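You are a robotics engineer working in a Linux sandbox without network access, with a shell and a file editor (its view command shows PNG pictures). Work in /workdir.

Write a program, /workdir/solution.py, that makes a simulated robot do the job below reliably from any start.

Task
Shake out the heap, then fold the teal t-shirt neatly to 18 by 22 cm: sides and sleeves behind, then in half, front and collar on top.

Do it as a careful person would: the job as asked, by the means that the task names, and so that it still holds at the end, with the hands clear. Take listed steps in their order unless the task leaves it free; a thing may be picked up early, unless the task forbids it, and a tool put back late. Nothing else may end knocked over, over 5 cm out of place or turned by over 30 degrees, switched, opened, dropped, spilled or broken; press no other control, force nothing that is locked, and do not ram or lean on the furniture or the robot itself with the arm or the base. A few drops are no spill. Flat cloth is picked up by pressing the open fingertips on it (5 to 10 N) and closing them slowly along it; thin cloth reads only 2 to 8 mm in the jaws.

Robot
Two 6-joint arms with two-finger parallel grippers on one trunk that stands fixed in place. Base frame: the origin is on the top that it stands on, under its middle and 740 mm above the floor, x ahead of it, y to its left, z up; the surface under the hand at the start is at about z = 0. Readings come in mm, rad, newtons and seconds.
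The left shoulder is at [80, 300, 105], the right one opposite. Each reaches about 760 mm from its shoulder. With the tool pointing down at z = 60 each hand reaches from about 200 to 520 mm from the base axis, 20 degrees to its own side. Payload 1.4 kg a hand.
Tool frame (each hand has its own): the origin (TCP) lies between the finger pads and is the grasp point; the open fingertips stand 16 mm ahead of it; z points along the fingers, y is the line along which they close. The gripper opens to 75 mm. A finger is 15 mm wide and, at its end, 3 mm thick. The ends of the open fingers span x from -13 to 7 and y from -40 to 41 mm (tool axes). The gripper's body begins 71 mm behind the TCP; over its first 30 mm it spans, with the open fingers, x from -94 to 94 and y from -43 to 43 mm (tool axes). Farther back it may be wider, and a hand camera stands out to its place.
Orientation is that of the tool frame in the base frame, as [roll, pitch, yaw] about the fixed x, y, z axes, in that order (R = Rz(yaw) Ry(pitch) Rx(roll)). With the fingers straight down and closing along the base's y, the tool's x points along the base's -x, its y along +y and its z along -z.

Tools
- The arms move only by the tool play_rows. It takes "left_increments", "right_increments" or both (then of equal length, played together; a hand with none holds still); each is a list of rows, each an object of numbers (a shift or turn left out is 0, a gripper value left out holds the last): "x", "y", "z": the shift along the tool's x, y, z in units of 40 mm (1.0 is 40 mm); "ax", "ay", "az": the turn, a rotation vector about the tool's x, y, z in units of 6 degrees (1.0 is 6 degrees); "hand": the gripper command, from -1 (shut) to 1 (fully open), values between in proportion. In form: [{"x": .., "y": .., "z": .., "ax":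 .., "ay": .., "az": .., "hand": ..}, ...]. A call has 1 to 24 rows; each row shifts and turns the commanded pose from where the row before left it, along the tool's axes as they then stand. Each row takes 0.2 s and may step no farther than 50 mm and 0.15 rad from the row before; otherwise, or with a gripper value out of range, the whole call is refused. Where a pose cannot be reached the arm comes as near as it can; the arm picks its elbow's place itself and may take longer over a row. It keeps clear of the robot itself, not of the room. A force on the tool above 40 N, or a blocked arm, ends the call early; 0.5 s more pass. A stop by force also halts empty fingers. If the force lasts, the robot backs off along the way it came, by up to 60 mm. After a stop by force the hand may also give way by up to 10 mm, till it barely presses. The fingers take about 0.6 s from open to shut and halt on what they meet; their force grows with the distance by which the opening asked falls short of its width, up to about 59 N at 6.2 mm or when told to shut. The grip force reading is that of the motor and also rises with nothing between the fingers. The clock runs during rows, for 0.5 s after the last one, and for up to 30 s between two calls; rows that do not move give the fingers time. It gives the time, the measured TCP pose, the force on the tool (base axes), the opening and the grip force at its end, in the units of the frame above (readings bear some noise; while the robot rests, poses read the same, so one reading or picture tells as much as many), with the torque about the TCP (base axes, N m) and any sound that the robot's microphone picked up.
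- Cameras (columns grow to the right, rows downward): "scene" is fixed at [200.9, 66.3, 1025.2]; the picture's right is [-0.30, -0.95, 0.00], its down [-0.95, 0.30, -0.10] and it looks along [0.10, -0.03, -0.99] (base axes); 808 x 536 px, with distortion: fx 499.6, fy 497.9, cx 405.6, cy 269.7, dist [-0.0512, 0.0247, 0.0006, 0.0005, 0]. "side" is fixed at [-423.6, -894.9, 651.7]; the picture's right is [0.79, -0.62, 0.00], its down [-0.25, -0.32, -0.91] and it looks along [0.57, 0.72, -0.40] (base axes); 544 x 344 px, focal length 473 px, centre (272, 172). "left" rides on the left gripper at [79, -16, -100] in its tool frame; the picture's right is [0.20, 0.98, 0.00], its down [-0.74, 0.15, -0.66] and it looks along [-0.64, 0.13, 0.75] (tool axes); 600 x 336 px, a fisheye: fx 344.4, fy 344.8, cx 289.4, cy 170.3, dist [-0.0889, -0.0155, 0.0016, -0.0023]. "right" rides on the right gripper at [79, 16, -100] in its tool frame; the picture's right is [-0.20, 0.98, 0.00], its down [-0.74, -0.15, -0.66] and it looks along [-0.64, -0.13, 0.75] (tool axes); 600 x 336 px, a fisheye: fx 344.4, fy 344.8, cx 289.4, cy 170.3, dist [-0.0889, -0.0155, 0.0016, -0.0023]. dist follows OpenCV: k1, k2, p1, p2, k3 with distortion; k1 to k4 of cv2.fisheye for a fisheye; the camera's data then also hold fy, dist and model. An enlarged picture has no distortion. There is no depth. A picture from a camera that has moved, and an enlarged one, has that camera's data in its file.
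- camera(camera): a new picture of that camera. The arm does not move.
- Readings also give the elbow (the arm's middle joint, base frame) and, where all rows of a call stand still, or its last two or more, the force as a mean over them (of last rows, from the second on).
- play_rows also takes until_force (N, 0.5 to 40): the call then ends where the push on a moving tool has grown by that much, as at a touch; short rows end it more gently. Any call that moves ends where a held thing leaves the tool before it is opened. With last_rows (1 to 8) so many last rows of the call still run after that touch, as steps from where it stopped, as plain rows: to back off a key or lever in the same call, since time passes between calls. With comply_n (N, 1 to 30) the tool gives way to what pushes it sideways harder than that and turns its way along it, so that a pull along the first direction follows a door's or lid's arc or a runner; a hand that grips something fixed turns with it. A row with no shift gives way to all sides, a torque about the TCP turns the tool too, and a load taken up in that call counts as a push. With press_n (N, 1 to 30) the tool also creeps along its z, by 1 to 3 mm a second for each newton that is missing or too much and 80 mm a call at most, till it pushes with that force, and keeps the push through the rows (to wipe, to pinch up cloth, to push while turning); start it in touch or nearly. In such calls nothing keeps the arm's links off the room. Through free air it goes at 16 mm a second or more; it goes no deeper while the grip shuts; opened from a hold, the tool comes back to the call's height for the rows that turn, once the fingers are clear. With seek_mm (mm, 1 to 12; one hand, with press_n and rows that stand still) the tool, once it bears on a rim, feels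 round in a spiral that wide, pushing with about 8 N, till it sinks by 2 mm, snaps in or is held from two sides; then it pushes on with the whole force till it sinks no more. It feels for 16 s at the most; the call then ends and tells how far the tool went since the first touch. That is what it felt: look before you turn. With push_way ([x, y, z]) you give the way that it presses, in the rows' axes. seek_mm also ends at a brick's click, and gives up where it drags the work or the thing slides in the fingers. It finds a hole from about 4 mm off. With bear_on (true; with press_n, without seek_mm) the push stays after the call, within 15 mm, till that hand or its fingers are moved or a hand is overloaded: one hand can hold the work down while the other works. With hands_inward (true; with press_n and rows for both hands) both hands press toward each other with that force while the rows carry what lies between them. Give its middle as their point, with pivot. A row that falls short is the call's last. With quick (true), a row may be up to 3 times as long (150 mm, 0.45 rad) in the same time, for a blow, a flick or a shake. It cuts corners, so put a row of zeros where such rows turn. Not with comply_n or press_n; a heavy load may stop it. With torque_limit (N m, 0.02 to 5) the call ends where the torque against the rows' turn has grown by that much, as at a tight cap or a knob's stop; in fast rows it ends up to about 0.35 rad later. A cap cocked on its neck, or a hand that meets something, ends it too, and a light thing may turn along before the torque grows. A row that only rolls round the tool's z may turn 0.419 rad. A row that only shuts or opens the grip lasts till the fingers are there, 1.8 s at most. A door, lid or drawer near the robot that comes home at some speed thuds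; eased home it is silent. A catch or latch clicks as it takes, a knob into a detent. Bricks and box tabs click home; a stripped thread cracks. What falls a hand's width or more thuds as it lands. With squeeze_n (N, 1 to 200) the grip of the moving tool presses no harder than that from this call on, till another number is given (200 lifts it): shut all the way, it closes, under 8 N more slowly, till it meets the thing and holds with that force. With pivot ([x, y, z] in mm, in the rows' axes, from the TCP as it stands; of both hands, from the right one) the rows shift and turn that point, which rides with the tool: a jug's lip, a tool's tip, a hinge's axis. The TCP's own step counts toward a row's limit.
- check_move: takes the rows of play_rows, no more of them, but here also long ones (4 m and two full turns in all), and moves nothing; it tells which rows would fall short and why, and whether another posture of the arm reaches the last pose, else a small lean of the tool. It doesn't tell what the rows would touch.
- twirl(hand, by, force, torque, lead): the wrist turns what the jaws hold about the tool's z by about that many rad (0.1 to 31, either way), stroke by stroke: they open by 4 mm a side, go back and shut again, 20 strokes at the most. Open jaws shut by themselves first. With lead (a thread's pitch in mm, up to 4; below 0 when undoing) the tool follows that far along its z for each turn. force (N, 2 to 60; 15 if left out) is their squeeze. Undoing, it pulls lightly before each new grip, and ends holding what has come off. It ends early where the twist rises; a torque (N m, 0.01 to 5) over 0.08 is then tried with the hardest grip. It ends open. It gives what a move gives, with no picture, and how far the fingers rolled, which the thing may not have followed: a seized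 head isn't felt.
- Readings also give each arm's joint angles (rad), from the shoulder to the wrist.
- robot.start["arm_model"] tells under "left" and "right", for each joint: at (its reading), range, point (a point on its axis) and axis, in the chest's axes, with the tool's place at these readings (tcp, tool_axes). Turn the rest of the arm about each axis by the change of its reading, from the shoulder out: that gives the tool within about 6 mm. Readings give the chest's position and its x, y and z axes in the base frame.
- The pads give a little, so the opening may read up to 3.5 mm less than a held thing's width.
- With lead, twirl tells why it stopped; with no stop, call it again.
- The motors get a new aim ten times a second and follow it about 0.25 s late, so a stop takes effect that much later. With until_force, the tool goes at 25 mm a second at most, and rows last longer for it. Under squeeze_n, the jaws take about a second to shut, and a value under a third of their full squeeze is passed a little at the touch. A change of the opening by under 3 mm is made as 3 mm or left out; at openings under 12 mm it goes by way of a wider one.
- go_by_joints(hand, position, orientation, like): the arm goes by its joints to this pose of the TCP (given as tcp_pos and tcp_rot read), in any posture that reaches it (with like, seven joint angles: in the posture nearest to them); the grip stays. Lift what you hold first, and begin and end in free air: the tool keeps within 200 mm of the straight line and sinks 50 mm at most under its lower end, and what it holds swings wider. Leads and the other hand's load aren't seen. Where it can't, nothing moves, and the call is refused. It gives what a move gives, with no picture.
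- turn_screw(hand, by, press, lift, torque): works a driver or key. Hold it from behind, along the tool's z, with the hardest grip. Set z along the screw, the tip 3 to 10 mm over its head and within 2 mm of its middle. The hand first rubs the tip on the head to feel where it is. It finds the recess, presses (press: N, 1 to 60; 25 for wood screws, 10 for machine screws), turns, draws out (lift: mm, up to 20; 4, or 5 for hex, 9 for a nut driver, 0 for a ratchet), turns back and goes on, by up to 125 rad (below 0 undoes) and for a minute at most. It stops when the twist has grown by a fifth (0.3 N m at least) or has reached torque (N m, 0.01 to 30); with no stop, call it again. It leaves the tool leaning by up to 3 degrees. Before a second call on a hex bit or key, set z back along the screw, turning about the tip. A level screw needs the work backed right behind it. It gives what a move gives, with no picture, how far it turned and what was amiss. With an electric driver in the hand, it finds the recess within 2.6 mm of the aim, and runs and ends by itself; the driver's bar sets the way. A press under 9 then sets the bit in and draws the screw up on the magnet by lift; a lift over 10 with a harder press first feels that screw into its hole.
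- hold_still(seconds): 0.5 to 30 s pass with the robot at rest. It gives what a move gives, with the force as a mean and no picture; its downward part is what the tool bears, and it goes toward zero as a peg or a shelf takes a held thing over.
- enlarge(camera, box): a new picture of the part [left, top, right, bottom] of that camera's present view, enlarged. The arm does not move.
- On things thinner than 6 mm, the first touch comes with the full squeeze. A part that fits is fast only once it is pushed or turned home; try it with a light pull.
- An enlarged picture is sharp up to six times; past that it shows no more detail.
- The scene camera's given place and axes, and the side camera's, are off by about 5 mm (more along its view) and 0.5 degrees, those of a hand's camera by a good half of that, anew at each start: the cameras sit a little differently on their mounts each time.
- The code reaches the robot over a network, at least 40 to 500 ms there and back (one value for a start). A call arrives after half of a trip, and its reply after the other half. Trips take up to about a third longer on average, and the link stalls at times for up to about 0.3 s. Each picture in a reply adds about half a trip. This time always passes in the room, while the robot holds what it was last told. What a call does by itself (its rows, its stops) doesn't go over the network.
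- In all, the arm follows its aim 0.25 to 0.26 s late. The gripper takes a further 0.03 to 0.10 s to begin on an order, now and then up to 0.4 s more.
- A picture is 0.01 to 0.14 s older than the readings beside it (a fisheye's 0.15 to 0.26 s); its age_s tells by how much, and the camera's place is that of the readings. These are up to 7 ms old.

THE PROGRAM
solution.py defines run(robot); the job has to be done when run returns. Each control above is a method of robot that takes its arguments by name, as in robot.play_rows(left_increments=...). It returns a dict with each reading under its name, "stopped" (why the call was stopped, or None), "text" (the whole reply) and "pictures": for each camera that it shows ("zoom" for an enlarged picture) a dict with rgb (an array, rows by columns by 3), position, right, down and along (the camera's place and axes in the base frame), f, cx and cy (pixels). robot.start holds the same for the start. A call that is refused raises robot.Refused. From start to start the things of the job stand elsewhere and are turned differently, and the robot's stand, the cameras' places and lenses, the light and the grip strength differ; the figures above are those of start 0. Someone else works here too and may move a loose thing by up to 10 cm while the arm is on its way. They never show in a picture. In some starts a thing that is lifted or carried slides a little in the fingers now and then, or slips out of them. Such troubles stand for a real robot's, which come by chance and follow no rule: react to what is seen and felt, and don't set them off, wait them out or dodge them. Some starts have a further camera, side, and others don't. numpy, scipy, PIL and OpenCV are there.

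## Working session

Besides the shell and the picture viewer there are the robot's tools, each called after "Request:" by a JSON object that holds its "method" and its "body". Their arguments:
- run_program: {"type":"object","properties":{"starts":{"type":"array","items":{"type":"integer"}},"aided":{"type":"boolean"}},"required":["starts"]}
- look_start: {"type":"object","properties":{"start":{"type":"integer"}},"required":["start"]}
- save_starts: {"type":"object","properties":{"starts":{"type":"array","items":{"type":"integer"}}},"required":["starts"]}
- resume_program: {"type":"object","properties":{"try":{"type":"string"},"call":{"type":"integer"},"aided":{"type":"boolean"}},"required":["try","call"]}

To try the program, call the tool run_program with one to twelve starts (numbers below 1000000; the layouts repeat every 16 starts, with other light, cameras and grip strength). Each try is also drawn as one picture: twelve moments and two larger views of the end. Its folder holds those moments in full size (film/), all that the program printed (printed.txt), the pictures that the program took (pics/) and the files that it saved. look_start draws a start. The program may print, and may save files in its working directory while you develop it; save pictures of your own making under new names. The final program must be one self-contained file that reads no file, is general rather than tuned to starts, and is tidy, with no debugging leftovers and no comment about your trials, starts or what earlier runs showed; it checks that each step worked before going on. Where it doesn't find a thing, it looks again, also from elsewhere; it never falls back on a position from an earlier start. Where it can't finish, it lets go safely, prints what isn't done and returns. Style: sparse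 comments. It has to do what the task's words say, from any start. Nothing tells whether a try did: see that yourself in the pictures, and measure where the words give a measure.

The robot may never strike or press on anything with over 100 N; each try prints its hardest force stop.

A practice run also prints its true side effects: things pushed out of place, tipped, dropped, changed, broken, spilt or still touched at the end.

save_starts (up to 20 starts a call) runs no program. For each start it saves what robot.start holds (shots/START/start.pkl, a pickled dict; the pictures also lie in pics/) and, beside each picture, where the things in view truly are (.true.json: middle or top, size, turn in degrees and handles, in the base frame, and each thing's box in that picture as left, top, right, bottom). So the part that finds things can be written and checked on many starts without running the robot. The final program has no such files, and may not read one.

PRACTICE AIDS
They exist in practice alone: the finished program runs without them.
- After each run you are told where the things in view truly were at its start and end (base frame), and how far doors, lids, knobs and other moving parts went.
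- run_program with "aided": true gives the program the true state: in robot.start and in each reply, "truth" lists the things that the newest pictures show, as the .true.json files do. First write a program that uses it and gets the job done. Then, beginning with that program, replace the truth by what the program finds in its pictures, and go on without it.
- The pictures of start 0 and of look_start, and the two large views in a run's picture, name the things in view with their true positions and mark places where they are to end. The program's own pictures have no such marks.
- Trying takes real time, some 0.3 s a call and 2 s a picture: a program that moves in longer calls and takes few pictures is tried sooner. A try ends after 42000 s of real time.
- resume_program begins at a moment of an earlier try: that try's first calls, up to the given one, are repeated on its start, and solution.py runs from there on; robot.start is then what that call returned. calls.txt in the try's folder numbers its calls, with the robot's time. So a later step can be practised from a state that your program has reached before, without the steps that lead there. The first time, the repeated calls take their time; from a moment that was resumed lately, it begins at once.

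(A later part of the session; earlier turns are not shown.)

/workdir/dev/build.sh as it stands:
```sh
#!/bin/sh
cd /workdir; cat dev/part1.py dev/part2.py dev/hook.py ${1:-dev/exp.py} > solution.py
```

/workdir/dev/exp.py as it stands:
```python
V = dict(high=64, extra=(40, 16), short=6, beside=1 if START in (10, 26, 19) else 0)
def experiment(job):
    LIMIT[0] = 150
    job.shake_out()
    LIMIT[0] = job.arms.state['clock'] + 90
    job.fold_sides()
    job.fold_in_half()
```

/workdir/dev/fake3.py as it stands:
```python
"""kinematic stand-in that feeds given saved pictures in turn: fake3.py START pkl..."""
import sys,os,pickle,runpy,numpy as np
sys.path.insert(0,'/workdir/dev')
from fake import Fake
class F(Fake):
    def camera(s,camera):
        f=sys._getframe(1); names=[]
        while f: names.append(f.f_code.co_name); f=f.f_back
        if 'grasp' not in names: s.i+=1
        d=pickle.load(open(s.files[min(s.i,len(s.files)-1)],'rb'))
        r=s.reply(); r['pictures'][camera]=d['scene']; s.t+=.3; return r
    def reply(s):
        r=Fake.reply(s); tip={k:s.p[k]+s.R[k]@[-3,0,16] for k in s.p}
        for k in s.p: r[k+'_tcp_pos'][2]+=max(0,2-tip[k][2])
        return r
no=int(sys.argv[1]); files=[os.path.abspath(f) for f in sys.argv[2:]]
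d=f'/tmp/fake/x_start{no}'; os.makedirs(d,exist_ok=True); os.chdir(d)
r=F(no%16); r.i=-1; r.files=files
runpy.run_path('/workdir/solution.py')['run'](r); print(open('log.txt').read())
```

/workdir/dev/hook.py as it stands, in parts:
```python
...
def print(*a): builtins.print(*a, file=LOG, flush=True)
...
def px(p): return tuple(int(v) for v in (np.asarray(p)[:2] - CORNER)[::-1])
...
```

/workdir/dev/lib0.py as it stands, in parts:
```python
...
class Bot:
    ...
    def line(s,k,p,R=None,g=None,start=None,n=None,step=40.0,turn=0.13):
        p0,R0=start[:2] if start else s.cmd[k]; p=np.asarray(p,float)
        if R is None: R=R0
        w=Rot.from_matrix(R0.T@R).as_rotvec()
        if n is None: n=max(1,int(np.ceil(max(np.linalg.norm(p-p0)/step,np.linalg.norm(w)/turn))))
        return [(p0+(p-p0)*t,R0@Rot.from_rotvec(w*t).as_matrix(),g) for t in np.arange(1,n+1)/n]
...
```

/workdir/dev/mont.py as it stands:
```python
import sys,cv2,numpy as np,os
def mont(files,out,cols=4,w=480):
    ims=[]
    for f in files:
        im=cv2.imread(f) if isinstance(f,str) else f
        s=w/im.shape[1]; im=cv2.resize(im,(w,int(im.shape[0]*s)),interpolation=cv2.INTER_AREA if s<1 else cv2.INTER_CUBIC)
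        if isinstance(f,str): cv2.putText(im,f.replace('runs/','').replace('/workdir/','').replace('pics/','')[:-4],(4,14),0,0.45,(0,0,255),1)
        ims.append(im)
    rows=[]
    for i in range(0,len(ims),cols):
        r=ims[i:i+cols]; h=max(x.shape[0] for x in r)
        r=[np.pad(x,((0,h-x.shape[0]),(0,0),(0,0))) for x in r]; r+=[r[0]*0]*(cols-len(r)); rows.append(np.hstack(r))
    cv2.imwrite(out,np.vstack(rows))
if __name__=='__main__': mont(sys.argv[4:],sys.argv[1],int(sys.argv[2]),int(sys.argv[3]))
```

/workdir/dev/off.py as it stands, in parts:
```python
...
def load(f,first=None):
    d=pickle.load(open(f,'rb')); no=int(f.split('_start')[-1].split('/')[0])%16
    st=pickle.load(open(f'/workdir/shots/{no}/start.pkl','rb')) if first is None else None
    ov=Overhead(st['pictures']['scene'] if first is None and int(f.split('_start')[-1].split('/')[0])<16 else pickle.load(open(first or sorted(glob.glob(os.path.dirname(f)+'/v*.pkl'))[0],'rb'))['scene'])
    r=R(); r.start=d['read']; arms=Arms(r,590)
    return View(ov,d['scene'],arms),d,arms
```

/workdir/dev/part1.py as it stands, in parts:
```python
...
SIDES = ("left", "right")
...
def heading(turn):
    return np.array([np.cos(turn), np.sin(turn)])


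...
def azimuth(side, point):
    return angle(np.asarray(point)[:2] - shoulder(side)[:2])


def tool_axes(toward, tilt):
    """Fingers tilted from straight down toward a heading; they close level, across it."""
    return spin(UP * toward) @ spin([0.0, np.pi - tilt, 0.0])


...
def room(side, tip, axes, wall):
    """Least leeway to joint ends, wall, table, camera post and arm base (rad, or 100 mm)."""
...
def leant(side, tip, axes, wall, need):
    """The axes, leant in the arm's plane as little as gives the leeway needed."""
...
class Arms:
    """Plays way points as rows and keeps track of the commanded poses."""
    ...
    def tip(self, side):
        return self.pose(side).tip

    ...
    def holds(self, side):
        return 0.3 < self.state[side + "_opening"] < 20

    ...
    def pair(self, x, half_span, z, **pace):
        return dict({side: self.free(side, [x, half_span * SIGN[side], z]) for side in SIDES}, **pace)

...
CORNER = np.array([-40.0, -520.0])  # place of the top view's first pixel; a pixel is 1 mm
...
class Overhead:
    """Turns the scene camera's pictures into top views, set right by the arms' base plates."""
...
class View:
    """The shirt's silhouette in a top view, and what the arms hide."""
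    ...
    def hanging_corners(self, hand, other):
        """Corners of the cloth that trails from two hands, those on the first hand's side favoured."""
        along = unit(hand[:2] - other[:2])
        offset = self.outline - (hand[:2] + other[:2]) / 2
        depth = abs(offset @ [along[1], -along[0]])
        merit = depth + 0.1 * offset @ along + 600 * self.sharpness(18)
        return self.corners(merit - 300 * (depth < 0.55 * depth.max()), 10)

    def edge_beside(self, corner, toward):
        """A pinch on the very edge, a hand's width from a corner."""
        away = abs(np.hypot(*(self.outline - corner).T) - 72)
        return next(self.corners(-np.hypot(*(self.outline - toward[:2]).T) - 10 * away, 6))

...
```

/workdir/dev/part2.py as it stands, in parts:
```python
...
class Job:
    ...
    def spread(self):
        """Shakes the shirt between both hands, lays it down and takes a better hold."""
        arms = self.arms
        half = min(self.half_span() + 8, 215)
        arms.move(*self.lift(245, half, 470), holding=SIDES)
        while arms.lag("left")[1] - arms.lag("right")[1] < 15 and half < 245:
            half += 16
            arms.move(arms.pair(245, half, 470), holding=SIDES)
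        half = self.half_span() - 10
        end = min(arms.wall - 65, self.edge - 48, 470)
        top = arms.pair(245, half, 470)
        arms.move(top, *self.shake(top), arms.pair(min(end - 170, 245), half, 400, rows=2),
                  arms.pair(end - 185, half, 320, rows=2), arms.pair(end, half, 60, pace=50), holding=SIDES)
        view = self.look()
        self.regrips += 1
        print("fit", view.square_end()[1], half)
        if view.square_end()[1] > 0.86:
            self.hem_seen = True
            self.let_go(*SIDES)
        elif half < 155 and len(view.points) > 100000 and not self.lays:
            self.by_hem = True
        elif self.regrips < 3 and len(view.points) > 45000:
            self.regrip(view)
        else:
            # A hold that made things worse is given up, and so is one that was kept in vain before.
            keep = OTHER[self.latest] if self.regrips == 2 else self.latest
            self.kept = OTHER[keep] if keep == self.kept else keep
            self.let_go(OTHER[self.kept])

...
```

```bash
cd /workdir; python3 - <<'E'
exec(open('/workdir/dev/part1.py').read())
for z in (470,400,350,320,290,260,230,200):
    row=[]
    for y in (150,180,200,220,240):
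        for x in range(120,300,5):
            p=np.array([x,y,z],float); ax=leant('left',p,tool_axes(azimuth('left',p),0),620,0.1)
            if room('left',p,ax,620)>0.06: break
        row.append(x)
    print(z,row)
E
```

```text
470 [185, 215, 230, 240, 245]
400 [155, 190, 205, 220, 225]
350 [120, 170, 185, 200, 210]
320 [120, 150, 170, 185, 200]
290 [120, 130, 160, 175, 185]
260 [120, 120, 145, 165, 180]
230 [120, 120, 150, 165, 180]
200 [120, 120, 145, 165, 180]
```

```bash
cd /workdir; python3 - <<'E'
p2=open('dev/part2.py').read()
a='''arms.pair(min(end - 170, 245), half, 400, rows=2),
                  arms.pair(end - 185, half, 320, rows=2), arms.pair(end, half, 60, pace=50), holding=SIDES)'''
assert a in p2
p2=p2.replace(a,'''arms.pair(245, half, 405, rows=2),
                  arms.pair(max(end - 185, half - 35), half, 318, rows=2), arms.pair(end, half, 60, pace=50), holding=SIDES)''')
open('dev/part2.py','w').write(p2)
E
sh dev/build.sh; R=runs/026_start4; python3 dev/fake3.py 4 $R/v0[1-9]*.pkl $R/v11*.pkl $R/v13*.pkl $R/v13*.pkl $R/v14*.pkl $R/v17*.pkl | cut -c1-190 | tail -62; R=runs/026_start10; python3 dev/fake3.py 10 $R/v0[1-9]*.pkl | grep -A1 regrip | cut -c1-150; python3 dev/mont.py /tmp/m.png 2 600 /tmp/fake/x_start10/v0[48]*.jpg
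```

```text
#22 [35.4|1] grasp r [348 -49   2] e[ 0  0 19] F[0 0 0] o4 f0 t0
#23 [38.1|1] spread l [245 166 470] e[0 0 0] F[0 0 0] o4 f0 t0 | r [ 245 -166  470] e[0 0 0] F[0 0 0] o4 f0 t-0
#24 [39.0|1] spread l [245 182 470] e[0 0 0] F[0 0 0] o4 f0 t0 | r [ 245 -182  470] e[0 0 0] F[0 0 0] o4 f0 t0
#25 [39.9|1] spread l [245 198 470] e[0 0 0] F[0 0 0] o4 f0 t0 | r [ 245 -198  470] e[0 0 0] F[0 0 0] o4 f0 t0
#26 [40.8|1] spread l [245 214 470] e[0 0 0] F[0 0 0] o4 f0 t0 | r [ 245 -214  470] e[0 0 0] F[0 0 0] o4 f0 t-0
#27 [41.7|1] spread l [245 230 470] e[0 0 0] F[0 0 0] o4 f0 t0 | r [ 245 -230  470] e[0 0 0] F[0 0 0] o4 f0 t-0
#28 [42.6|1] spread l [245 246 470] e[0 0 0] F[0 0 0] o4 f0 t0 | r [ 245 -246  470] e[0 0 0] F[0 0 0] o4 f0 t-0
#29 [46.7|1] spread l [470 236  60] e[0 0 0] F[0 0 0] o4 f0 t0 | r [ 470 -236   60] e[0 0 0] F[0 0 0] o4 f0 t-0
#30    v05_spread area 67178 print 15 open 0.19 top 97.0 [[256, -158, 2], [264, -99, 1], [247, -41, 1], [327, -174, 1], [294, -106, 61]]
fit 0.9923297 236.26281390853674
#31 [49.1|2] let_go l [290 410 165] e[0 0 0] F[0 0 0] o75.0 f0 t0 | r [ 290 -410  165] e[0 0 0] F[0 0 0] o75.0 f0 t-0
#32    v06_take_hold area 69856 print 0 open 0.19 top 97.0 [[256, -158, 2], [264, -99, 1], [247, -41, 1], [327, -174, 1], [294, -106, 61]]
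    pinch left [370.62 144.2 ] closing 30 fingers [ 0. -0. -1.]
    pinch right [ 299.45 -110.8 ] closing 120 fingers [ 0.  0. -1.]
#33 [51.5|2] grasp l [371 144  85] e[0 0 0] F[0 0 0] o40.0 f0 t0 | r [ 299 -111   85] e[0 0 0] F[0 0 0] o40.0 f0 t0
#35 [53.3|2] grasp l [371 144   2] e[0 0 9] F[0 0 0] o40.0 f0 t0 | r [ 299 -111    2] e[0 0 9] F[0 0 0] o40.0 f0 t0
#36 [54.4|2] grasp l [371 144   2] e[ 0  0 19] F[0 0 0] o4 f0 t0 | r [ 299 -111    2] e[ 0  0 19] F[0 0 0] o4 f0 t0
#37 [58.1|2] lay_by_hem l [330 138 490] e[0 0 0] F[0 0 0] o4 f0 t0 | r [ 330 -138  490] e[0 0 0] F[0 0 0] o4 f0 t0
#39 [64.5|2] lay_by_hem l [ 98 138   2] e[0 0 4] F[0 0 0] o4 f0 t0 | r [  98 -138    2] e[0 0 4] F[0 0 0] o4 f0 t0
#40    v07_lay_by_hem area 107319 print 0 open 0.19 top 97.0 [[256, -158, 2], [264, -99, 1], [247, -41, 1], [327, -174, 1], [294, -106, 61]]
#41 [67.5|2] lay_by_hem l [290 410 165] e[0 0 0] F[0 0 0] o75.0 f0 t-0 | r [ 290 -410  165] e[0 0 0] F[0 0 0] o75.0 f0 t-0
#42    v08_lay_by_hem area 132472 print 0 open 0.19 top 97.0 [[256, -158, 2], [264, -99, 1], [247, -41, 1], [327, -174, 1], [294, -106, 61]]
flat? [83.55  2.6 ] [1.   0.01] 423.08405892007397 155.08027794184753 3.406831968618903 181.0205676854173
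#44    v09_fold_side area 132486 print 0 open 0.19 top 97.0 [[256, -158, 2], [264, -99, 1], [247, -41, 1], [327, -174, 1], [294, -106, 61]]
frame [83.55  2.5 ] [1.   0.01] 424.0538412091197
   edge {'left': np.float64(193.2327607640084), 'right': np.float64(154.09933083068276)} line {'left': 88.0, 'right': 88.0}
    pinch left [380.47 194.08] closing 50 fingers [ 0.16 -0.15 -0.98]
    pinch right [126.91 149.1 ] closing 92 fingers [-0.28 -0.05 -0.96]
#47 [71.2|2] grasp l [380 194  60] e[0 0 0] F[0 0 0] o36.0 f0 t-1 | r [127 149  60] e[0 0 0] F[0 0 0] o36.0 f0 t4
#49 [72.8|2] grasp l [380 194   2] e[0 0 9] F[0 0 0] o36.0 f0 t-1 | r [127 149   2] e[0 0 9] F[0 0 0] o36.0 f0 t-3
#50 [73.9|2] grasp l [380 194   2] e[ 0  0 19] F[0 0 0] o4 f0 t-1 | r [127 149   2] e[ 0  0 19] F[0 0 0] o4 f0 t-3
#51 [76.4|2] fold_side l [382  42  25] e[0 0 0] F[0 0 0] o4 f0 t6 | r [128  54  28] e[0 0 0] F[0 0 0] o4 f0 t43
#52 [79.7|2] fold_side l [290 410 165] e[0 0 0] F[0 0 0] o75.0 f0 t-0 | r [ 290 -410  165] e[0 0 0] F[0 0 0] o75.0 f0 t-0
#53    v10_fold_side area 102492 print 5 open 0.19 top 97.0 [[256, -158, 2], [264, -99, 1], [247, -41, 1], [327, -174, 1], [294, -106, 61]]
frame [70.95 11.79] [ 1.   -0.01] 435.6665604843742
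   crease left [75. 77. 80. 83. 85. 86. 87. 87. 86. 86. 86. 86. 88. 89. 89. 88.]
   edge {'right': np.float64(180.497453314903), 'left': np.float64(152.38843949003015)} line {'right': np.float64(88.27309429076395), 'left': np.float64(92.0)}
    pinch right [ 380.28 -166.06] closing 131 fingers [ 0.16  0.15 -0.98]
    pinch left [ 114.86 -132.94] closing 88 fingers [-0.29  0.09 -0.95]
#56 [82.8|2] grasp l [ 115 -133   60] e[0 0 0] F[0 0 0] o36.0 f0 t0 | r [ 380 -166   60] e[0 0 0] F[0 0 0] o36.0 f0 t1
#58 [84.4|2] grasp l [ 115 -133    2] e[0 0 9] F[0 0 0] o36.0 f0 t5 | r [ 380 -166    2] e[0 0 9] F[0 0 0] o36.0 f0 t1
#59 [85.5|2] grasp l [ 115 -133    2] e[ 0  0 19] F[0 0 0] o4 f0 t5 | r [ 380 -166    2] e[ 0  0 19] F[0 0 0] o4 f0 t1
#60 [88.0|2] fold_side l [116 -44  28] e[0 0 0] F[0 0 0] o4 f0 t-43 | r [381 -40  25] e[0 0 0] F[0 0 0] o4 f0 t-6
#61 [91.3|2] fold_side l [290 410 165] e[0 0 0] F[0 0 0] o75.0 f0 t-0 | r [ 290 -410  165] e[0 0 0] F[0 0 0] o75.0 f0 t-0
#62    v11_fold_in_half area 72228 print 9 open 0.19 top 97.0 [[256, -158, 2], [264, -99, 1], [247, -41, 1], [327, -174, 1], [294, -106, 61]]
frame [66.47  2.07] [1.   0.01] 437.27773817331285
   crease left [77. 78. 81. 85. 86. 88. 88. 87. 87. 86. 86. 86. 86. 87. 88. 86.]
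   crease right [88. 87. 83. 85. 85. 85. 86. 86. 86. 86. 85. 85. 87. 89. 90. 88.]
#64    v12_take_strip area 72228 print 9 open 0.19 top 97.0 [[256, -158, 2], [264, -99, 1], [247, -41, 1], [327, -174, 1], [294, -106, 61]]
    pinch left [472.05  81.24] closing 46 fingers [ 0.39 -0.38 -0.84]
    pinch right [464.57 -66.05] closing 136 fingers [ 0.38  0.39 -0.84]
#66 [94.4|2] grasp l [472  81  60] e[0 0 0] F[0 0 0] o36.0 f0 t0 | r [465 -66  60] e[0 0 0] F[0 0 0] o36.0 f0 t-0
#68 [96.0|2] grasp l [472  81   2] e[0 0 9] F[0 0 0] o36.0 f0 t0 | r [465 -66   2] e[0 0 9] F[0 0 0] o36.0 f0 t-0
#69 [97.1|2] grasp l [472  81   2] e[ 0  0 19] F[0 0 0] o4 f0 t0 | r [465 -66   2] e[ 0  0 19] F[0 0 0] o4 f0 t-0
#70 [98.4|2] fold_in_half l [481  81  18] e[0 0 0] F[0 0 0] o4 f0 t0 | r [474 -66  18] e[0 0 0] F[0 0 0] o4 f0 t-0
#71    v13_fold_in_half area 70510 print 3 open 0.19 top 97.0 [[256, -158, 2], [264, -99, 1], [247, -41, 1], [327, -174, 1], [294, -106, 61]]
hem [79.31  5.03] [1.   0.01]
#73 [102.6|3] fold_in_half l [121  79  18] e[0 0 0] F[0 0 0] o4 f0 t15 | r [133 -68  18] e[0 0 0] F[0 0 0] o4 f0 t-15
#74 [105.9|3] fold_in_half l [290 410 165] e[0 0 0] F[0 0 0] o75.0 f0 t0 | r [ 290 -410  165] e[0 0 0] F[0 0 0] o75.0 f0 t-0
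#75    v14_check_packet area 33671 print 462 open 0.19 top 97.0 [[256, -158, 2], [264, -99, 1], [247, -41, 1], [327, -174, 1], [294, -106, 61]]
folded 187.7480010986328 231.08299255371094 0.9529940636053833 4624 71.7007670809734

#20 [32.8|1] regrip r [ 400 -300  170] e[0 0 0] F[0 0 0] o60.0 f0 t0
#21    v04_regrip area 41748 print 9 open 0.19 top 97.0 [[169, -168, 2], [195, -113, 1], [197, -53, 1], [231, -204, 1], [222, -130, 61]]
    pinch right [ 472.98 -143.57] closing 94 fingers [ 0.47  0.03 -0.88]
--
#43 [71.9|2] regrip r [ 400 -300  170] e[0 0 0] F[0 0 0] o60.0 f0 t0
#44    v08_regrip area 44667 print 6 open 0.19 top 97.0 [[169, -168, 2], [195, -113, 1], [197, -53, 1], [231, -204, 1], [222, -130, 61]]
    pinch right [375.05 -53.07] closing 126 fingers [ 0.  0. -1.]
```

View /tmp/m.png

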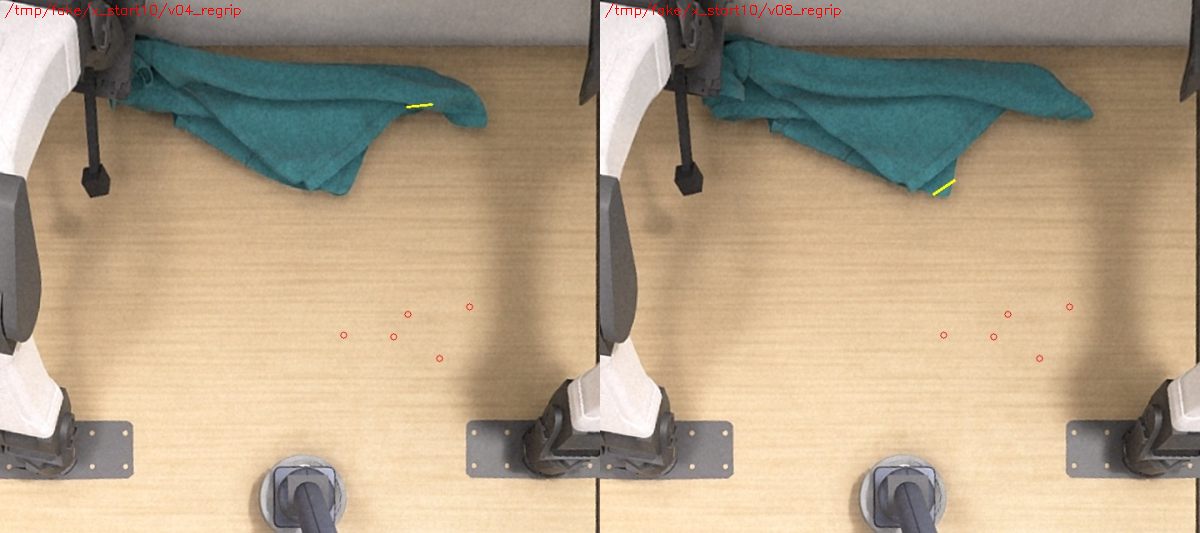

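```bash
cd /workdir; cat > /tmp/t.py <<'E'
import pickle,glob
exec(open('dev/part1.py').read())
class R: pass
def view(f):
    d=pickle.load(open(f,'rb')); o=Overhead(pickle.load(open(sorted(glob.glob(f.rsplit('/',1)[0]+'/v01*.pkl'))[0],'rb'))['scene'])
    r=R(); r.start=d['read']; a=Arms(r,600); return View(o,d['scene'],a),a
tiles=[]
for f in sorted(glob.glob('runs/02[16]_start*/v*_regrip.pkl')):
    if '021_start2' in f: continue
    n=int(f.split('/v')[1][:2]); g=glob.glob(f.split('/v')[0]+f'/v{n-1:02d}_spread.pkl')
    if not g: continue
    v0,a0=view(g[0]); v,a=view(f)
    hands=a0.tip('right'),a0.tip('left'); place,_=next(v0.hanging_corners(*hands))
    t=min(v.hanging_corners(*hands),key=lambda c:np.linalg.norm(c[0]-place))
    b=v.edge_beside(t[0],a.tip('left' if a.holds('left') else 'right'))
    im=v.top.copy(); px=lambda p:tuple(int(x) for x in (p-CORNER)[::-1])
    for (q,c),col in ((t,(255,255,0)),(b,(255,0,0))): cv2.line(im,px(q+15*heading(c)),px(q-15*heading(c)),col,2)
    im=np.ascontiguousarray(im[560:290:-1,780:280:-1]); cv2.putText(im,f[5:-11],(2,260),0,.5,(255,0,255)); tiles.append(im); print(f,place.round(),t[0].round(),b[0].round())
while len(tiles)%4: tiles.append(tiles[0]*0)
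cv2.imwrite('/tmp/m.png',np.vstack([np.hstack(tiles[i:i+4]) for i in range(0,len(tiles),4)])[...,::-1])
E
python3 /tmp/t.py | head -30
```

```text
runs/021_start0/v04_regrip.pkl [373. -91.] [375. -91.] [376. -20.]
runs/021_start1/v04_regrip.pkl [330. -91.] [331. -91.] [341. -21.]
runs/021_start12/v04_regrip.pkl [283. -82.] [283. -82.] [280. -11.]
runs/021_start14/v04_regrip.pkl [349. -74.] [349. -74.] [355.  -4.]
runs/021_start14/v09_regrip.pkl [336. -34.] [336. -32.] [350.  38.]
runs/021_start5/v04_regrip.pkl [344. -68.] [347. -72.] [357.  -2.]
runs/021_start5/v08_regrip.pkl [347.  35.] [346.  32.] [384. -28.]
runs/021_start5/v10_regrip.pkl [276.  37.] [276.  37.] [335.   7.]
runs/021_start5/v15_regrip.pkl [264. 108.] [264. 108.] [272.  37.]
runs/021_start6/v07_regrip.pkl [ 398. -178.] [ 399. -178.] [ 383. -108.]
runs/021_start9/v04_regrip.pkl [293. -50.] [293. -50.] [306.  20.]
runs/026_start10/v04_regrip.pkl [375. -49.] [376. -48.] [389.  22.]
runs/026_start10/v08_regrip.pkl [374. -52.] [375. -53.] [393.  16.]
runs/026_start10/v13_regrip.pkl [336. -47.] [336. -47.] [359.  21.]
runs/026_start10/v15_regrip.pkl [ 329. -210.] [ 331. -210.] [ 332. -141.]
runs/026_start11/v05_regrip.pkl [ 395. -151.] [ 398. -152.] [384. -83.]
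runs/026_start13/v04_regrip.pkl [ 379. -103.] [ 380. -100.] [379. -30.]
runs/026_start2/v04_regrip.pkl [297. -64.] [299. -59.] [298.  13.]
runs/026_start2/v08_regrip.pkl [279. -65.] [277. -63.] [279.   8.]
runs/026_start3/v04_regrip.pkl [377. -41.] [378. -39.] [387.  31.]
runs/026_start3/v08_regrip.pkl [370. -66.] [370. -65.] [381.   5.]
runs/026_start3/v13_regrip.pkl [351. -46.] [352. -46.] [370.  24.]
runs/026_start4/v04_regrip.pkl [345. -47.] [348. -49.] [360.  20.]
runs/026_start7/v04_regrip.pkl [359. -71.] [361. -72.] [373.  -2.]
runs/026_start8/v04_regrip.pkl [339. -87.] [339. -87.] [349. -17.]
```

View /tmp/m.png

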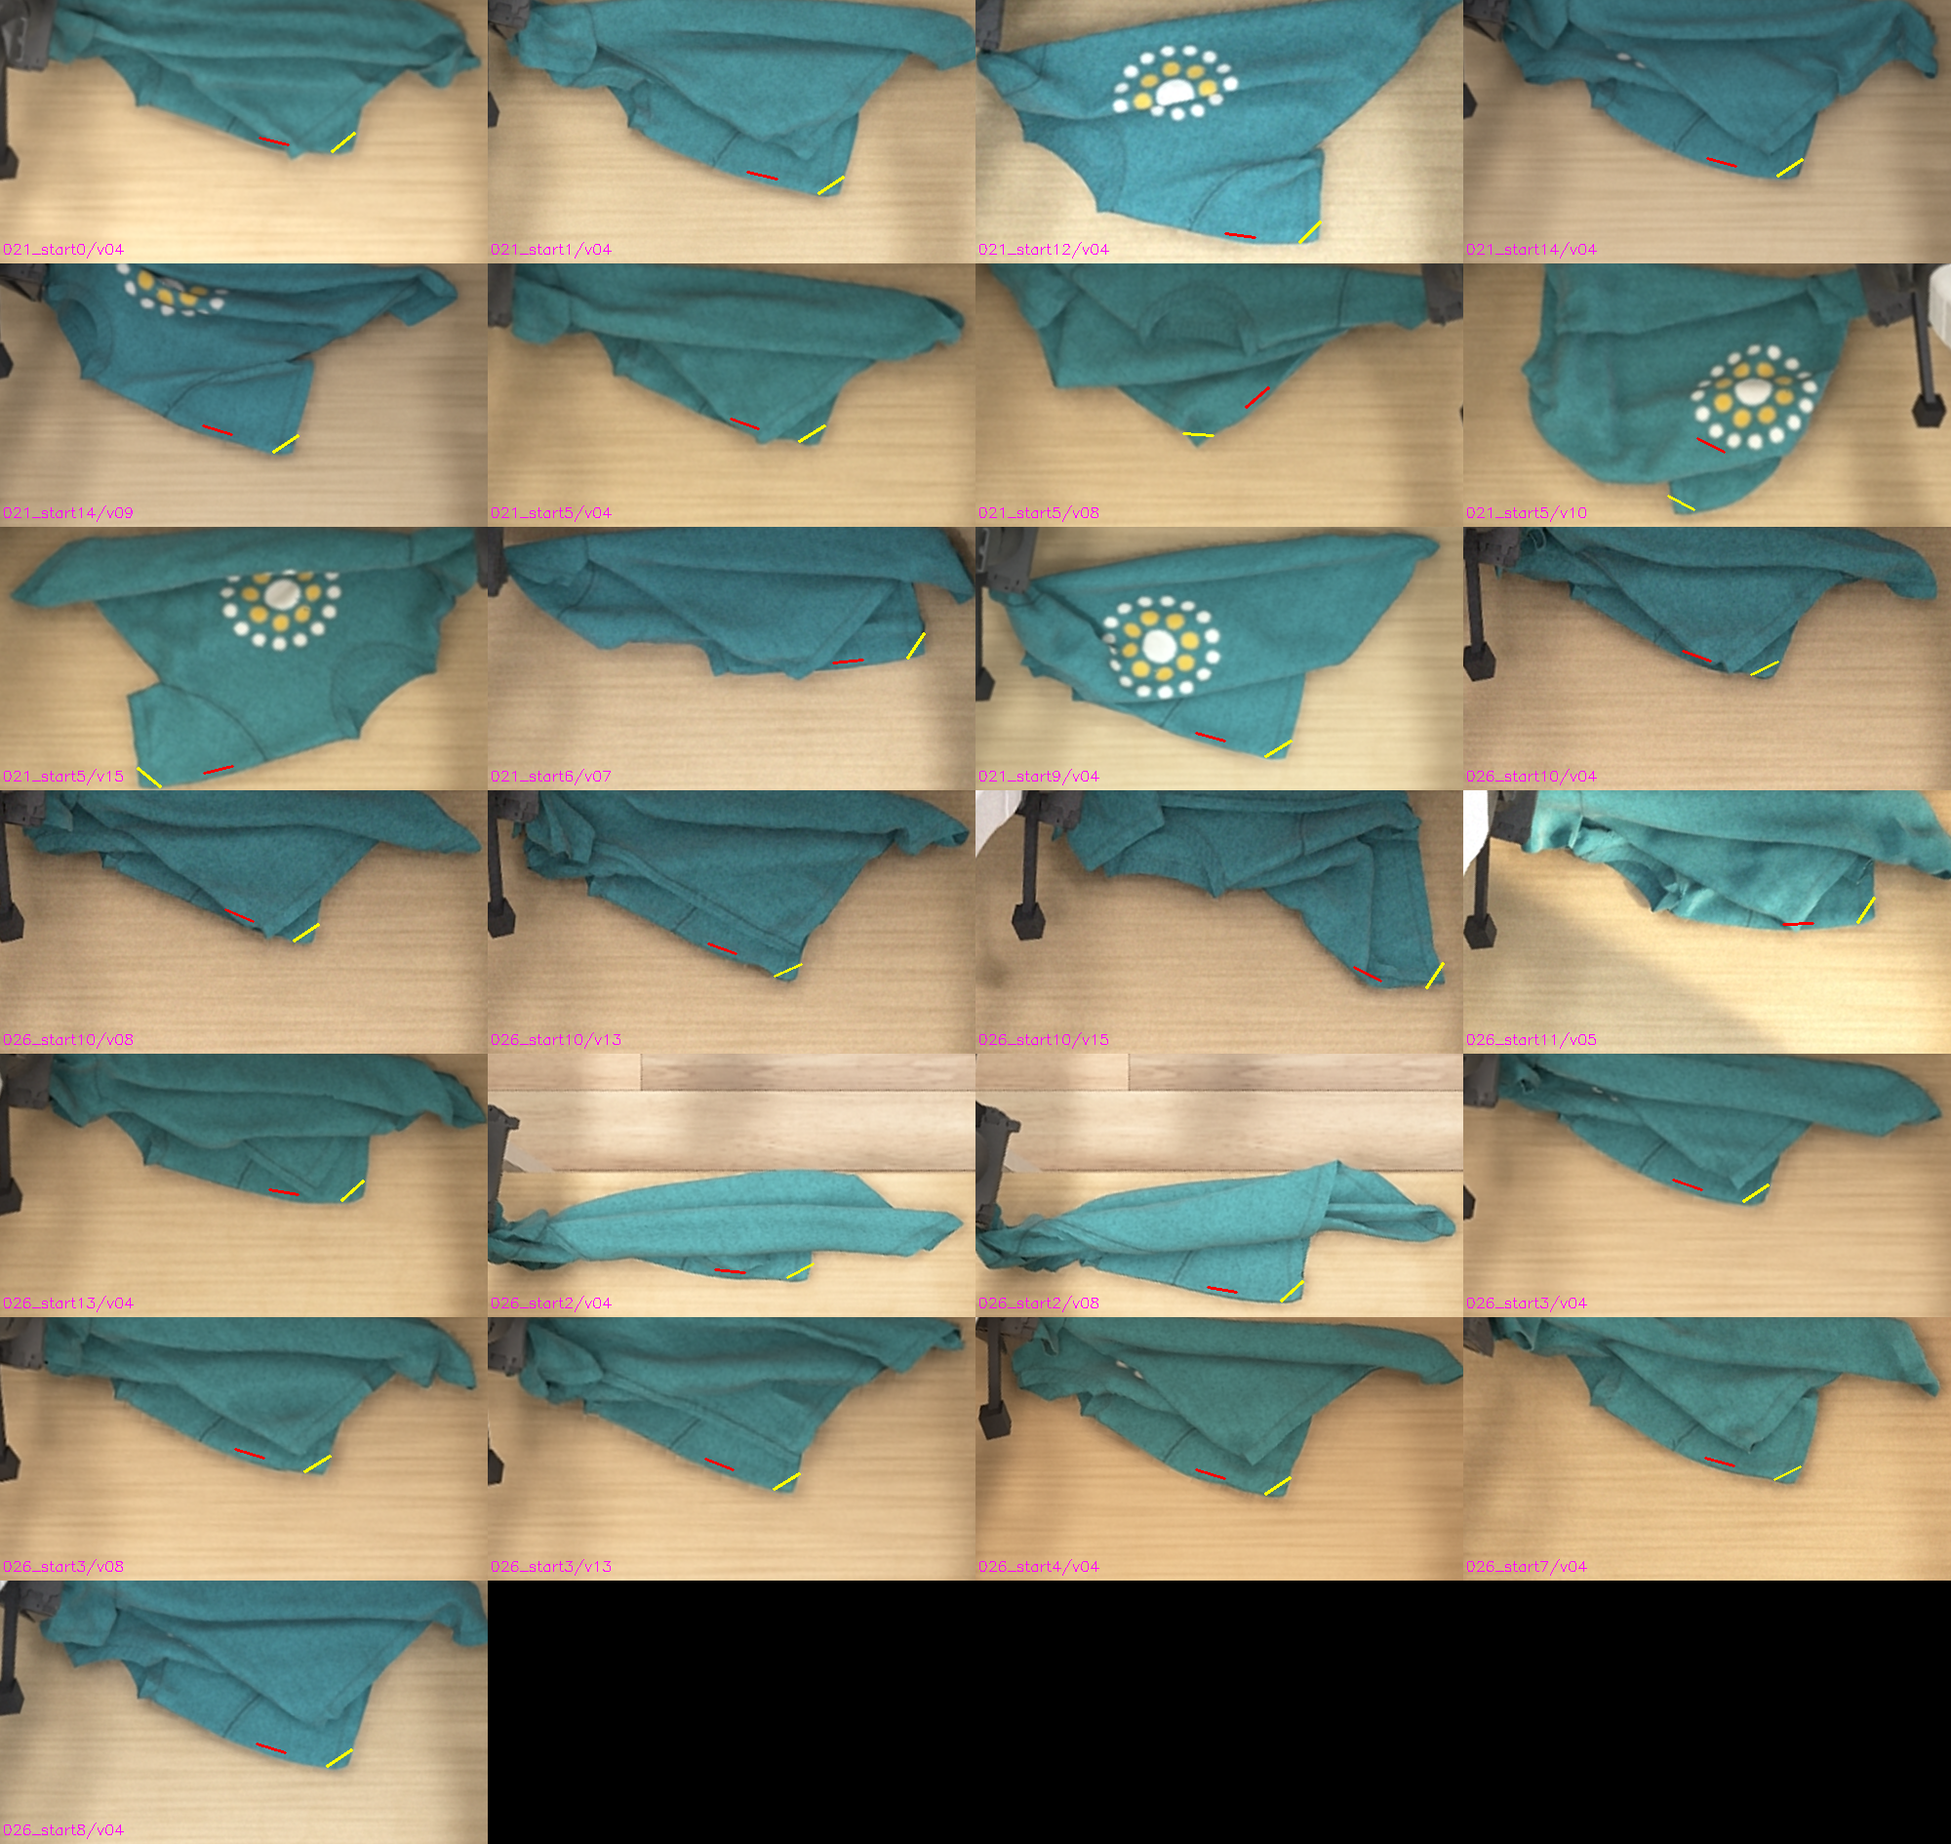

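```bash
cd /workdir; sed -i 's/corner).T) - 72)/corner).T) - 108)/' dev/part1.py; sh dev/build.sh; cp dev/part1.py dev/part1_v5.py; cp dev/part2.py dev/part2_v5.py; python3 -c "import ast;ast.parse(open('solution.py').read())"
```

```text
(no output)
```

Request:
{"method": "run_program", "body": {"starts": [2,18,3,10,19,13,15,5], "aided": true}}

```text
start 2: the program ran to its end; ended at 151 s after 81 calls; force stops 0; side effects: none; picture: runs/027_start2/film.png
truly, at the start (base frame, mm): teal t-shirt middle [167.0, 102.0, 32.0], its own corners (two of the hem, then the upper outer ends) [[201.0, 117.0, 2.0], [168.0, 66.0, 1.0], [158.0, 7.0, 1.0], [144.0, 161.0, 1.0]], the middle of its top edge [144.0, 86.0, 61.0], 19% lying open; beige diamond middle [240.0, 517.0, 8.0], turned 86.0 degrees; beige diamond middle [165.0, 517.0, 8.0], turned 112.0 degrees; beige diamond middle [240.0, 602.0, 8.0], turned 110.0 degrees; black diamond middle [90.0, 517.0, 17.0], turned 74.0 degrees; black diamond middle [165.0, 602.0, 17.0], turned 69.0 degrees; gold diamond middle [90.0, 602.0, 13.0], turned 116.0 degrees
truly, at the end (base frame, mm): teal t-shirt middle [248.0, 7.0, 7.0], its own corners (two of the hem, then the upper outer ends) [[147.0, -152.0, 2.0], [125.0, 147.0, 5.0], [270.0, 175.0, 1.0], [335.0, -197.0, 6.0]], the middle of its top edge [422.0, 32.0, -21.0], 73% lying open

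start 18: the program ran to its end; ended at 152 s after 81 calls; force stops 1, the hardest at 44 N; side effects: tee is still touched; picture: runs/027_start18/film.png
truly, at the start (base frame, mm): teal t-shirt middle [167.0, 102.0, 32.0], its own corners (two of the hem, then the upper outer ends) [[201.0, 117.0, 2.0], [168.0, 66.0, 1.0], [158.0, 7.0, 1.0], [144.0, 161.0, 1.0]], the middle of its top edge [144.0, 86.0, 61.0], 19% lying open; beige diamond middle [240.0, 517.0, 8.0], turned 86.0 degrees; beige diamond middle [165.0, 517.0, 8.0], turned 112.0 degrees; beige diamond middle [240.0, 602.0, 8.0], turned 110.0 degrees; black diamond middle [90.0, 517.0, 17.0], turned 74.0 degrees; black diamond middle [165.0, 602.0, 17.0], turned 69.0 degrees; gold diamond middle [90.0, 602.0, 13.0], turned 116.0 degrees
truly, at the end (base frame, mm): teal t-shirt middle [249.0, 32.0, 374.0], its own corners (two of the hem, then the upper outer ends) [[242.0, -196.0, 419.0], [229.0, 33.0, 267.0], [235.0, 197.0, 439.0], [248.0, -70.0, 184.0]], the middle of its top edge [266.0, 161.0, 294.0], 15% lying open

start 3: the program ran to its end; ended at 152 s after 63 calls; force stops 0; side effects: tee is still touched; picture: runs/027_start3/film.png
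truly, at the start (base frame, mm): teal t-shirt middle [181.0, -108.0, 32.0], its own corners (two of the hem, then the upper outer ends) [[152.0, -131.0, 2.0], [171.0, -74.0, 1.0], [165.0, -13.0, 1.0], [218.0, -159.0, 1.0]], the middle of its top edge [200.0, -87.0, 61.0], 19% lying open; black diamond middle [210.0, -517.0, 17.0], turned -106.0 degrees; beige diamond middle [135.0, -517.0, 8.0], turned -68.0 degrees; gold diamond middle [210.0, -602.0, 13.0], turned -64.0 degrees; black diamond middle [135.0, -602.0, 17.0], turned -111.0 degrees; beige diamond middle [60.0, -517.0, 8.0], turned -94.0 degrees
truly, at the end (base frame, mm): teal t-shirt middle [468.0, 27.0, 21.0], its own corners (two of the hem, then the upper outer ends) [[462.0, -220.0, 2.0], [398.0, -56.0, 8.0], [471.0, 215.0, 53.0], [354.0, -61.0, 0.0]], the middle of its top edge [461.0, 170.0, 2.0], 35% lying open

start 10: the program ran to its end; ended at 199 s after 97 calls; force stops 0; side effects: none; picture: runs/027_start10/film.png
truly, at the start (base frame, mm): teal t-shirt middle [201.0, -148.0, 32.0], its own corners (two of the hem, then the upper outer ends) [[169.0, -168.0, 2.0], [195.0, -113.0, 1.0], [197.0, -53.0, 1.0], [231.0, -204.0, 1.0]], the middle of its top edge [222.0, -130.0, 61.0], 19% lying open; black diamond middle [210.0, -517.0, 17.0], turned -106.0 degrees; beige diamond middle [135.0, -517.0, 8.0], turned -68.0 degrees; gold diamond middle [210.0, -602.0, 13.0], turned -64.0 degrees; beige diamond middle [60.0, -517.0, 8.0], turned -94.0 degrees
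truly, at the end (base frame, mm): teal t-shirt middle [189.0, -9.0, 15.0], its own corners (two of the hem, then the upper outer ends) [[70.0, -51.0, 8.0], [74.0, 60.0, 11.0], [228.0, 19.0, 18.0], [225.0, -37.0, 22.0]], the middle of its top edge [100.0, 5.0, 7.0], 29% lying open; black diamond middle [210.0, -517.0, 17.0], turned -106.0 degrees; beige diamond middle [135.0, -517.0, 8.0], turned -68.0 degrees; gold diamond middle [210.0, -602.0, 13.0], turned -64.0 degrees; black diamond middle [135.0, -602.0, 17.0], turned -111.0 degrees; beige diamond middle [60.0, -517.0, 8.0], turned -94.0 degrees; beige diamond middle [60.0, -602.0, 8.0], turned -70.0 degrees

start 19: the program ran to its end; ended at 151 s after 72 calls; force stops 0; side effects: tee is still touched; picture: runs/027_start19/film.png
truly, at the start (base frame, mm): teal t-shirt middle [181.0, -108.0, 32.0], its own corners (two of the hem, then the upper outer ends) [[152.0, -131.0, 2.0], [171.0, -74.0, 1.0], [165.0, -13.0, 1.0], [218.0, -159.0, 1.0]], the middle of its top edge [200.0, -87.0, 61.0], 19% lying open; black diamond middle [210.0, -517.0, 17.0], turned -106.0 degrees; beige diamond middle [135.0, -517.0, 8.0], turned -68.0 degrees; gold diamond middle [210.0, -602.0, 13.0], turned -64.0 degrees; black diamond middle [135.0, -602.0, 17.0], turned -111.0 degrees; beige diamond middle [60.0, -517.0, 8.0], turned -94.0 degrees
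truly, at the end (base frame, mm): teal t-shirt middle [451.0, 13.0, 14.0], its own corners (two of the hem, then the upper outer ends) [[288.0, -121.0, 10.0], [335.0, 168.0, 2.0], [454.0, 232.0, 9.0], [461.0, -213.0, 9.0]], the middle of its top edge [450.0, 31.0, 18.0], 47% lying open; black diamond middle [210.0, -517.0, 17.0], turned -106.0 degrees; beige diamond middle [135.0, -517.0, 8.0], turned -68.0 degrees

start 13: the program ran to its end; ended at 133 s after 74 calls; force stops 0; side effects: none; picture: runs/027_start13/film.png
truly, at the start (base frame, mm): teal t-shirt middle [261.0, -135.0, 32.0], its own corners (two of the hem, then the upper outer ends) [[231.0, -157.0, 2.0], [251.0, -101.0, 1.0], [248.0, -40.0, 1.0], [296.0, -187.0, 1.0]], the middle of its top edge [280.0, -114.0, 61.0], 19% lying open; black diamond middle [260.0, -567.0, 17.0], turned -106.0 degrees; gold diamond middle [260.0, -652.0, 13.0], turned -64.0 degrees; beige diamond middle [110.0, -567.0, 8.0], turned -94.0 degrees; black diamond middle [185.0, -652.0, 17.0], turned -111.0 degrees
truly, at the end (base frame, mm): teal t-shirt middle [210.0, 14.0, 15.0], its own corners (two of the hem, then the upper outer ends) [[76.0, -39.0, 17.0], [95.0, 44.0, 13.0], [252.0, 61.0, 13.0], [262.0, -70.0, 9.0]], the middle of its top edge [128.0, 14.0, 14.0], 29% lying open; black diamond middle [260.0, -567.0, 17.0], turned -106.0 degrees; beige diamond middle [185.0, -567.0, 8.0], turned -68.0 degrees; beige diamond middle [110.0, -567.0, 8.0], turned -94.0 degrees; gold diamond middle [260.0, -652.0, 13.0], turned -64.0 degrees; black diamond middle [185.0, -652.0, 17.0], turned -111.0 degrees; beige diamond middle [110.0, -652.0, 8.0], turned -70.0 degrees

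start 15: the program ran to its end; ended at 151 s after 74 calls; force stops 0; side effects: none; picture: runs/027_start15/film.png
truly, at the start (base frame, mm): teal t-shirt middle [268.0, -243.0, 32.0], its own corners (two of the hem, then the upper outer ends) [[244.0, -272.0, 2.0], [252.0, -212.0, 1.0], [235.0, -154.0, 1.0], [315.0, -287.0, 1.0]], the middle of its top edge [282.0, -219.0, 61.0], 19% lying open; black diamond middle [260.0, -567.0, 17.0], turned -106.0 degrees; beige diamond middle [185.0, -567.0, 8.0], turned -68.0 degrees; gold diamond middle [260.0, -652.0, 13.0], turned -64.0 degrees; beige diamond middle [110.0, -567.0, 8.0], turned -94.0 degrees; black diamond middle [185.0, -652.0, 17.0], turned -111.0 degrees
truly, at the end (base frame, mm): teal t-shirt middle [194.0, 4.0, 14.0], its own corners (two of the hem, then the upper outer ends) [[66.0, -44.0, 13.0], [64.0, 30.0, 20.0], [219.0, 41.0, 16.0], [226.0, -79.0, 11.0]], the middle of its top edge [110.0, 0.0, 9.0], 28% lying open; black diamond middle [260.0, -567.0, 17.0], turned -106.0 degrees; beige diamond middle [185.0, -567.0, 8.0], turned -68.0 degrees; beige diamond middle [110.0, -567.0, 8.0], turned -94.0 degrees; gold diamond middle [260.0, -652.0, 13.0], turned -64.0 degrees; black diamond middle [185.0, -652.0, 17.0], turned -111.0 degrees; beige diamond middle [110.0, -652.0, 8.0], turned -70.0 degrees

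start 5: the program ran to its end; ended at 193 s after 99 calls; force stops 0; side effects: none; picture: runs/027_start5/film.png
truly, at the start (base frame, mm): teal t-shirt middle [147.0, -104.0, 32.0], its own corners (two of the hem, then the upper outer ends) [[129.0, -137.0, 2.0], [125.0, -77.0, 1.0], [96.0, -23.0, 1.0], [201.0, -137.0, 1.0]], the middle of its top edge [156.0, -78.0, 61.0], 19% lying open; black diamond middle [210.0, -517.0, 17.0], turned -106.0 degrees; beige diamond middle [135.0, -517.0, 8.0], turned -68.0 degrees; gold diamond middle [210.0, -602.0, 13.0], turned -64.0 degrees; black diamond middle [135.0, -602.0, 17.0], turned -111.0 degrees; beige diamond middle [60.0, -517.0, 8.0], turned -94.0 degrees
truly, at the end (base frame, mm): teal t-shirt middle [201.0, -11.0, 14.0], its own corners (two of the hem, then the upper outer ends) [[73.0, -34.0, 21.0], [107.0, 89.0, 14.0], [242.0, 8.0, 15.0], [227.0, -90.0, 12.0]], the middle of its top edge [119.0, 8.0, 7.0], 27% lying open; black diamond middle [210.0, -517.0, 17.0], turned -106.0 degrees; beige diamond middle [135.0, -517.0, 8.0], turned -68.0 degrees; gold diamond middle [210.0, -602.0, 13.0], turned -64.0 degrees; black diamond middle [135.0, -602.0, 17.0], turned -111.0 degrees; beige diamond middle [60.0, -517.0, 8.0], turned -94.0 degrees; beige diamond middle [60.0, -602.0, 8.0], turned -70.0 degrees
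```

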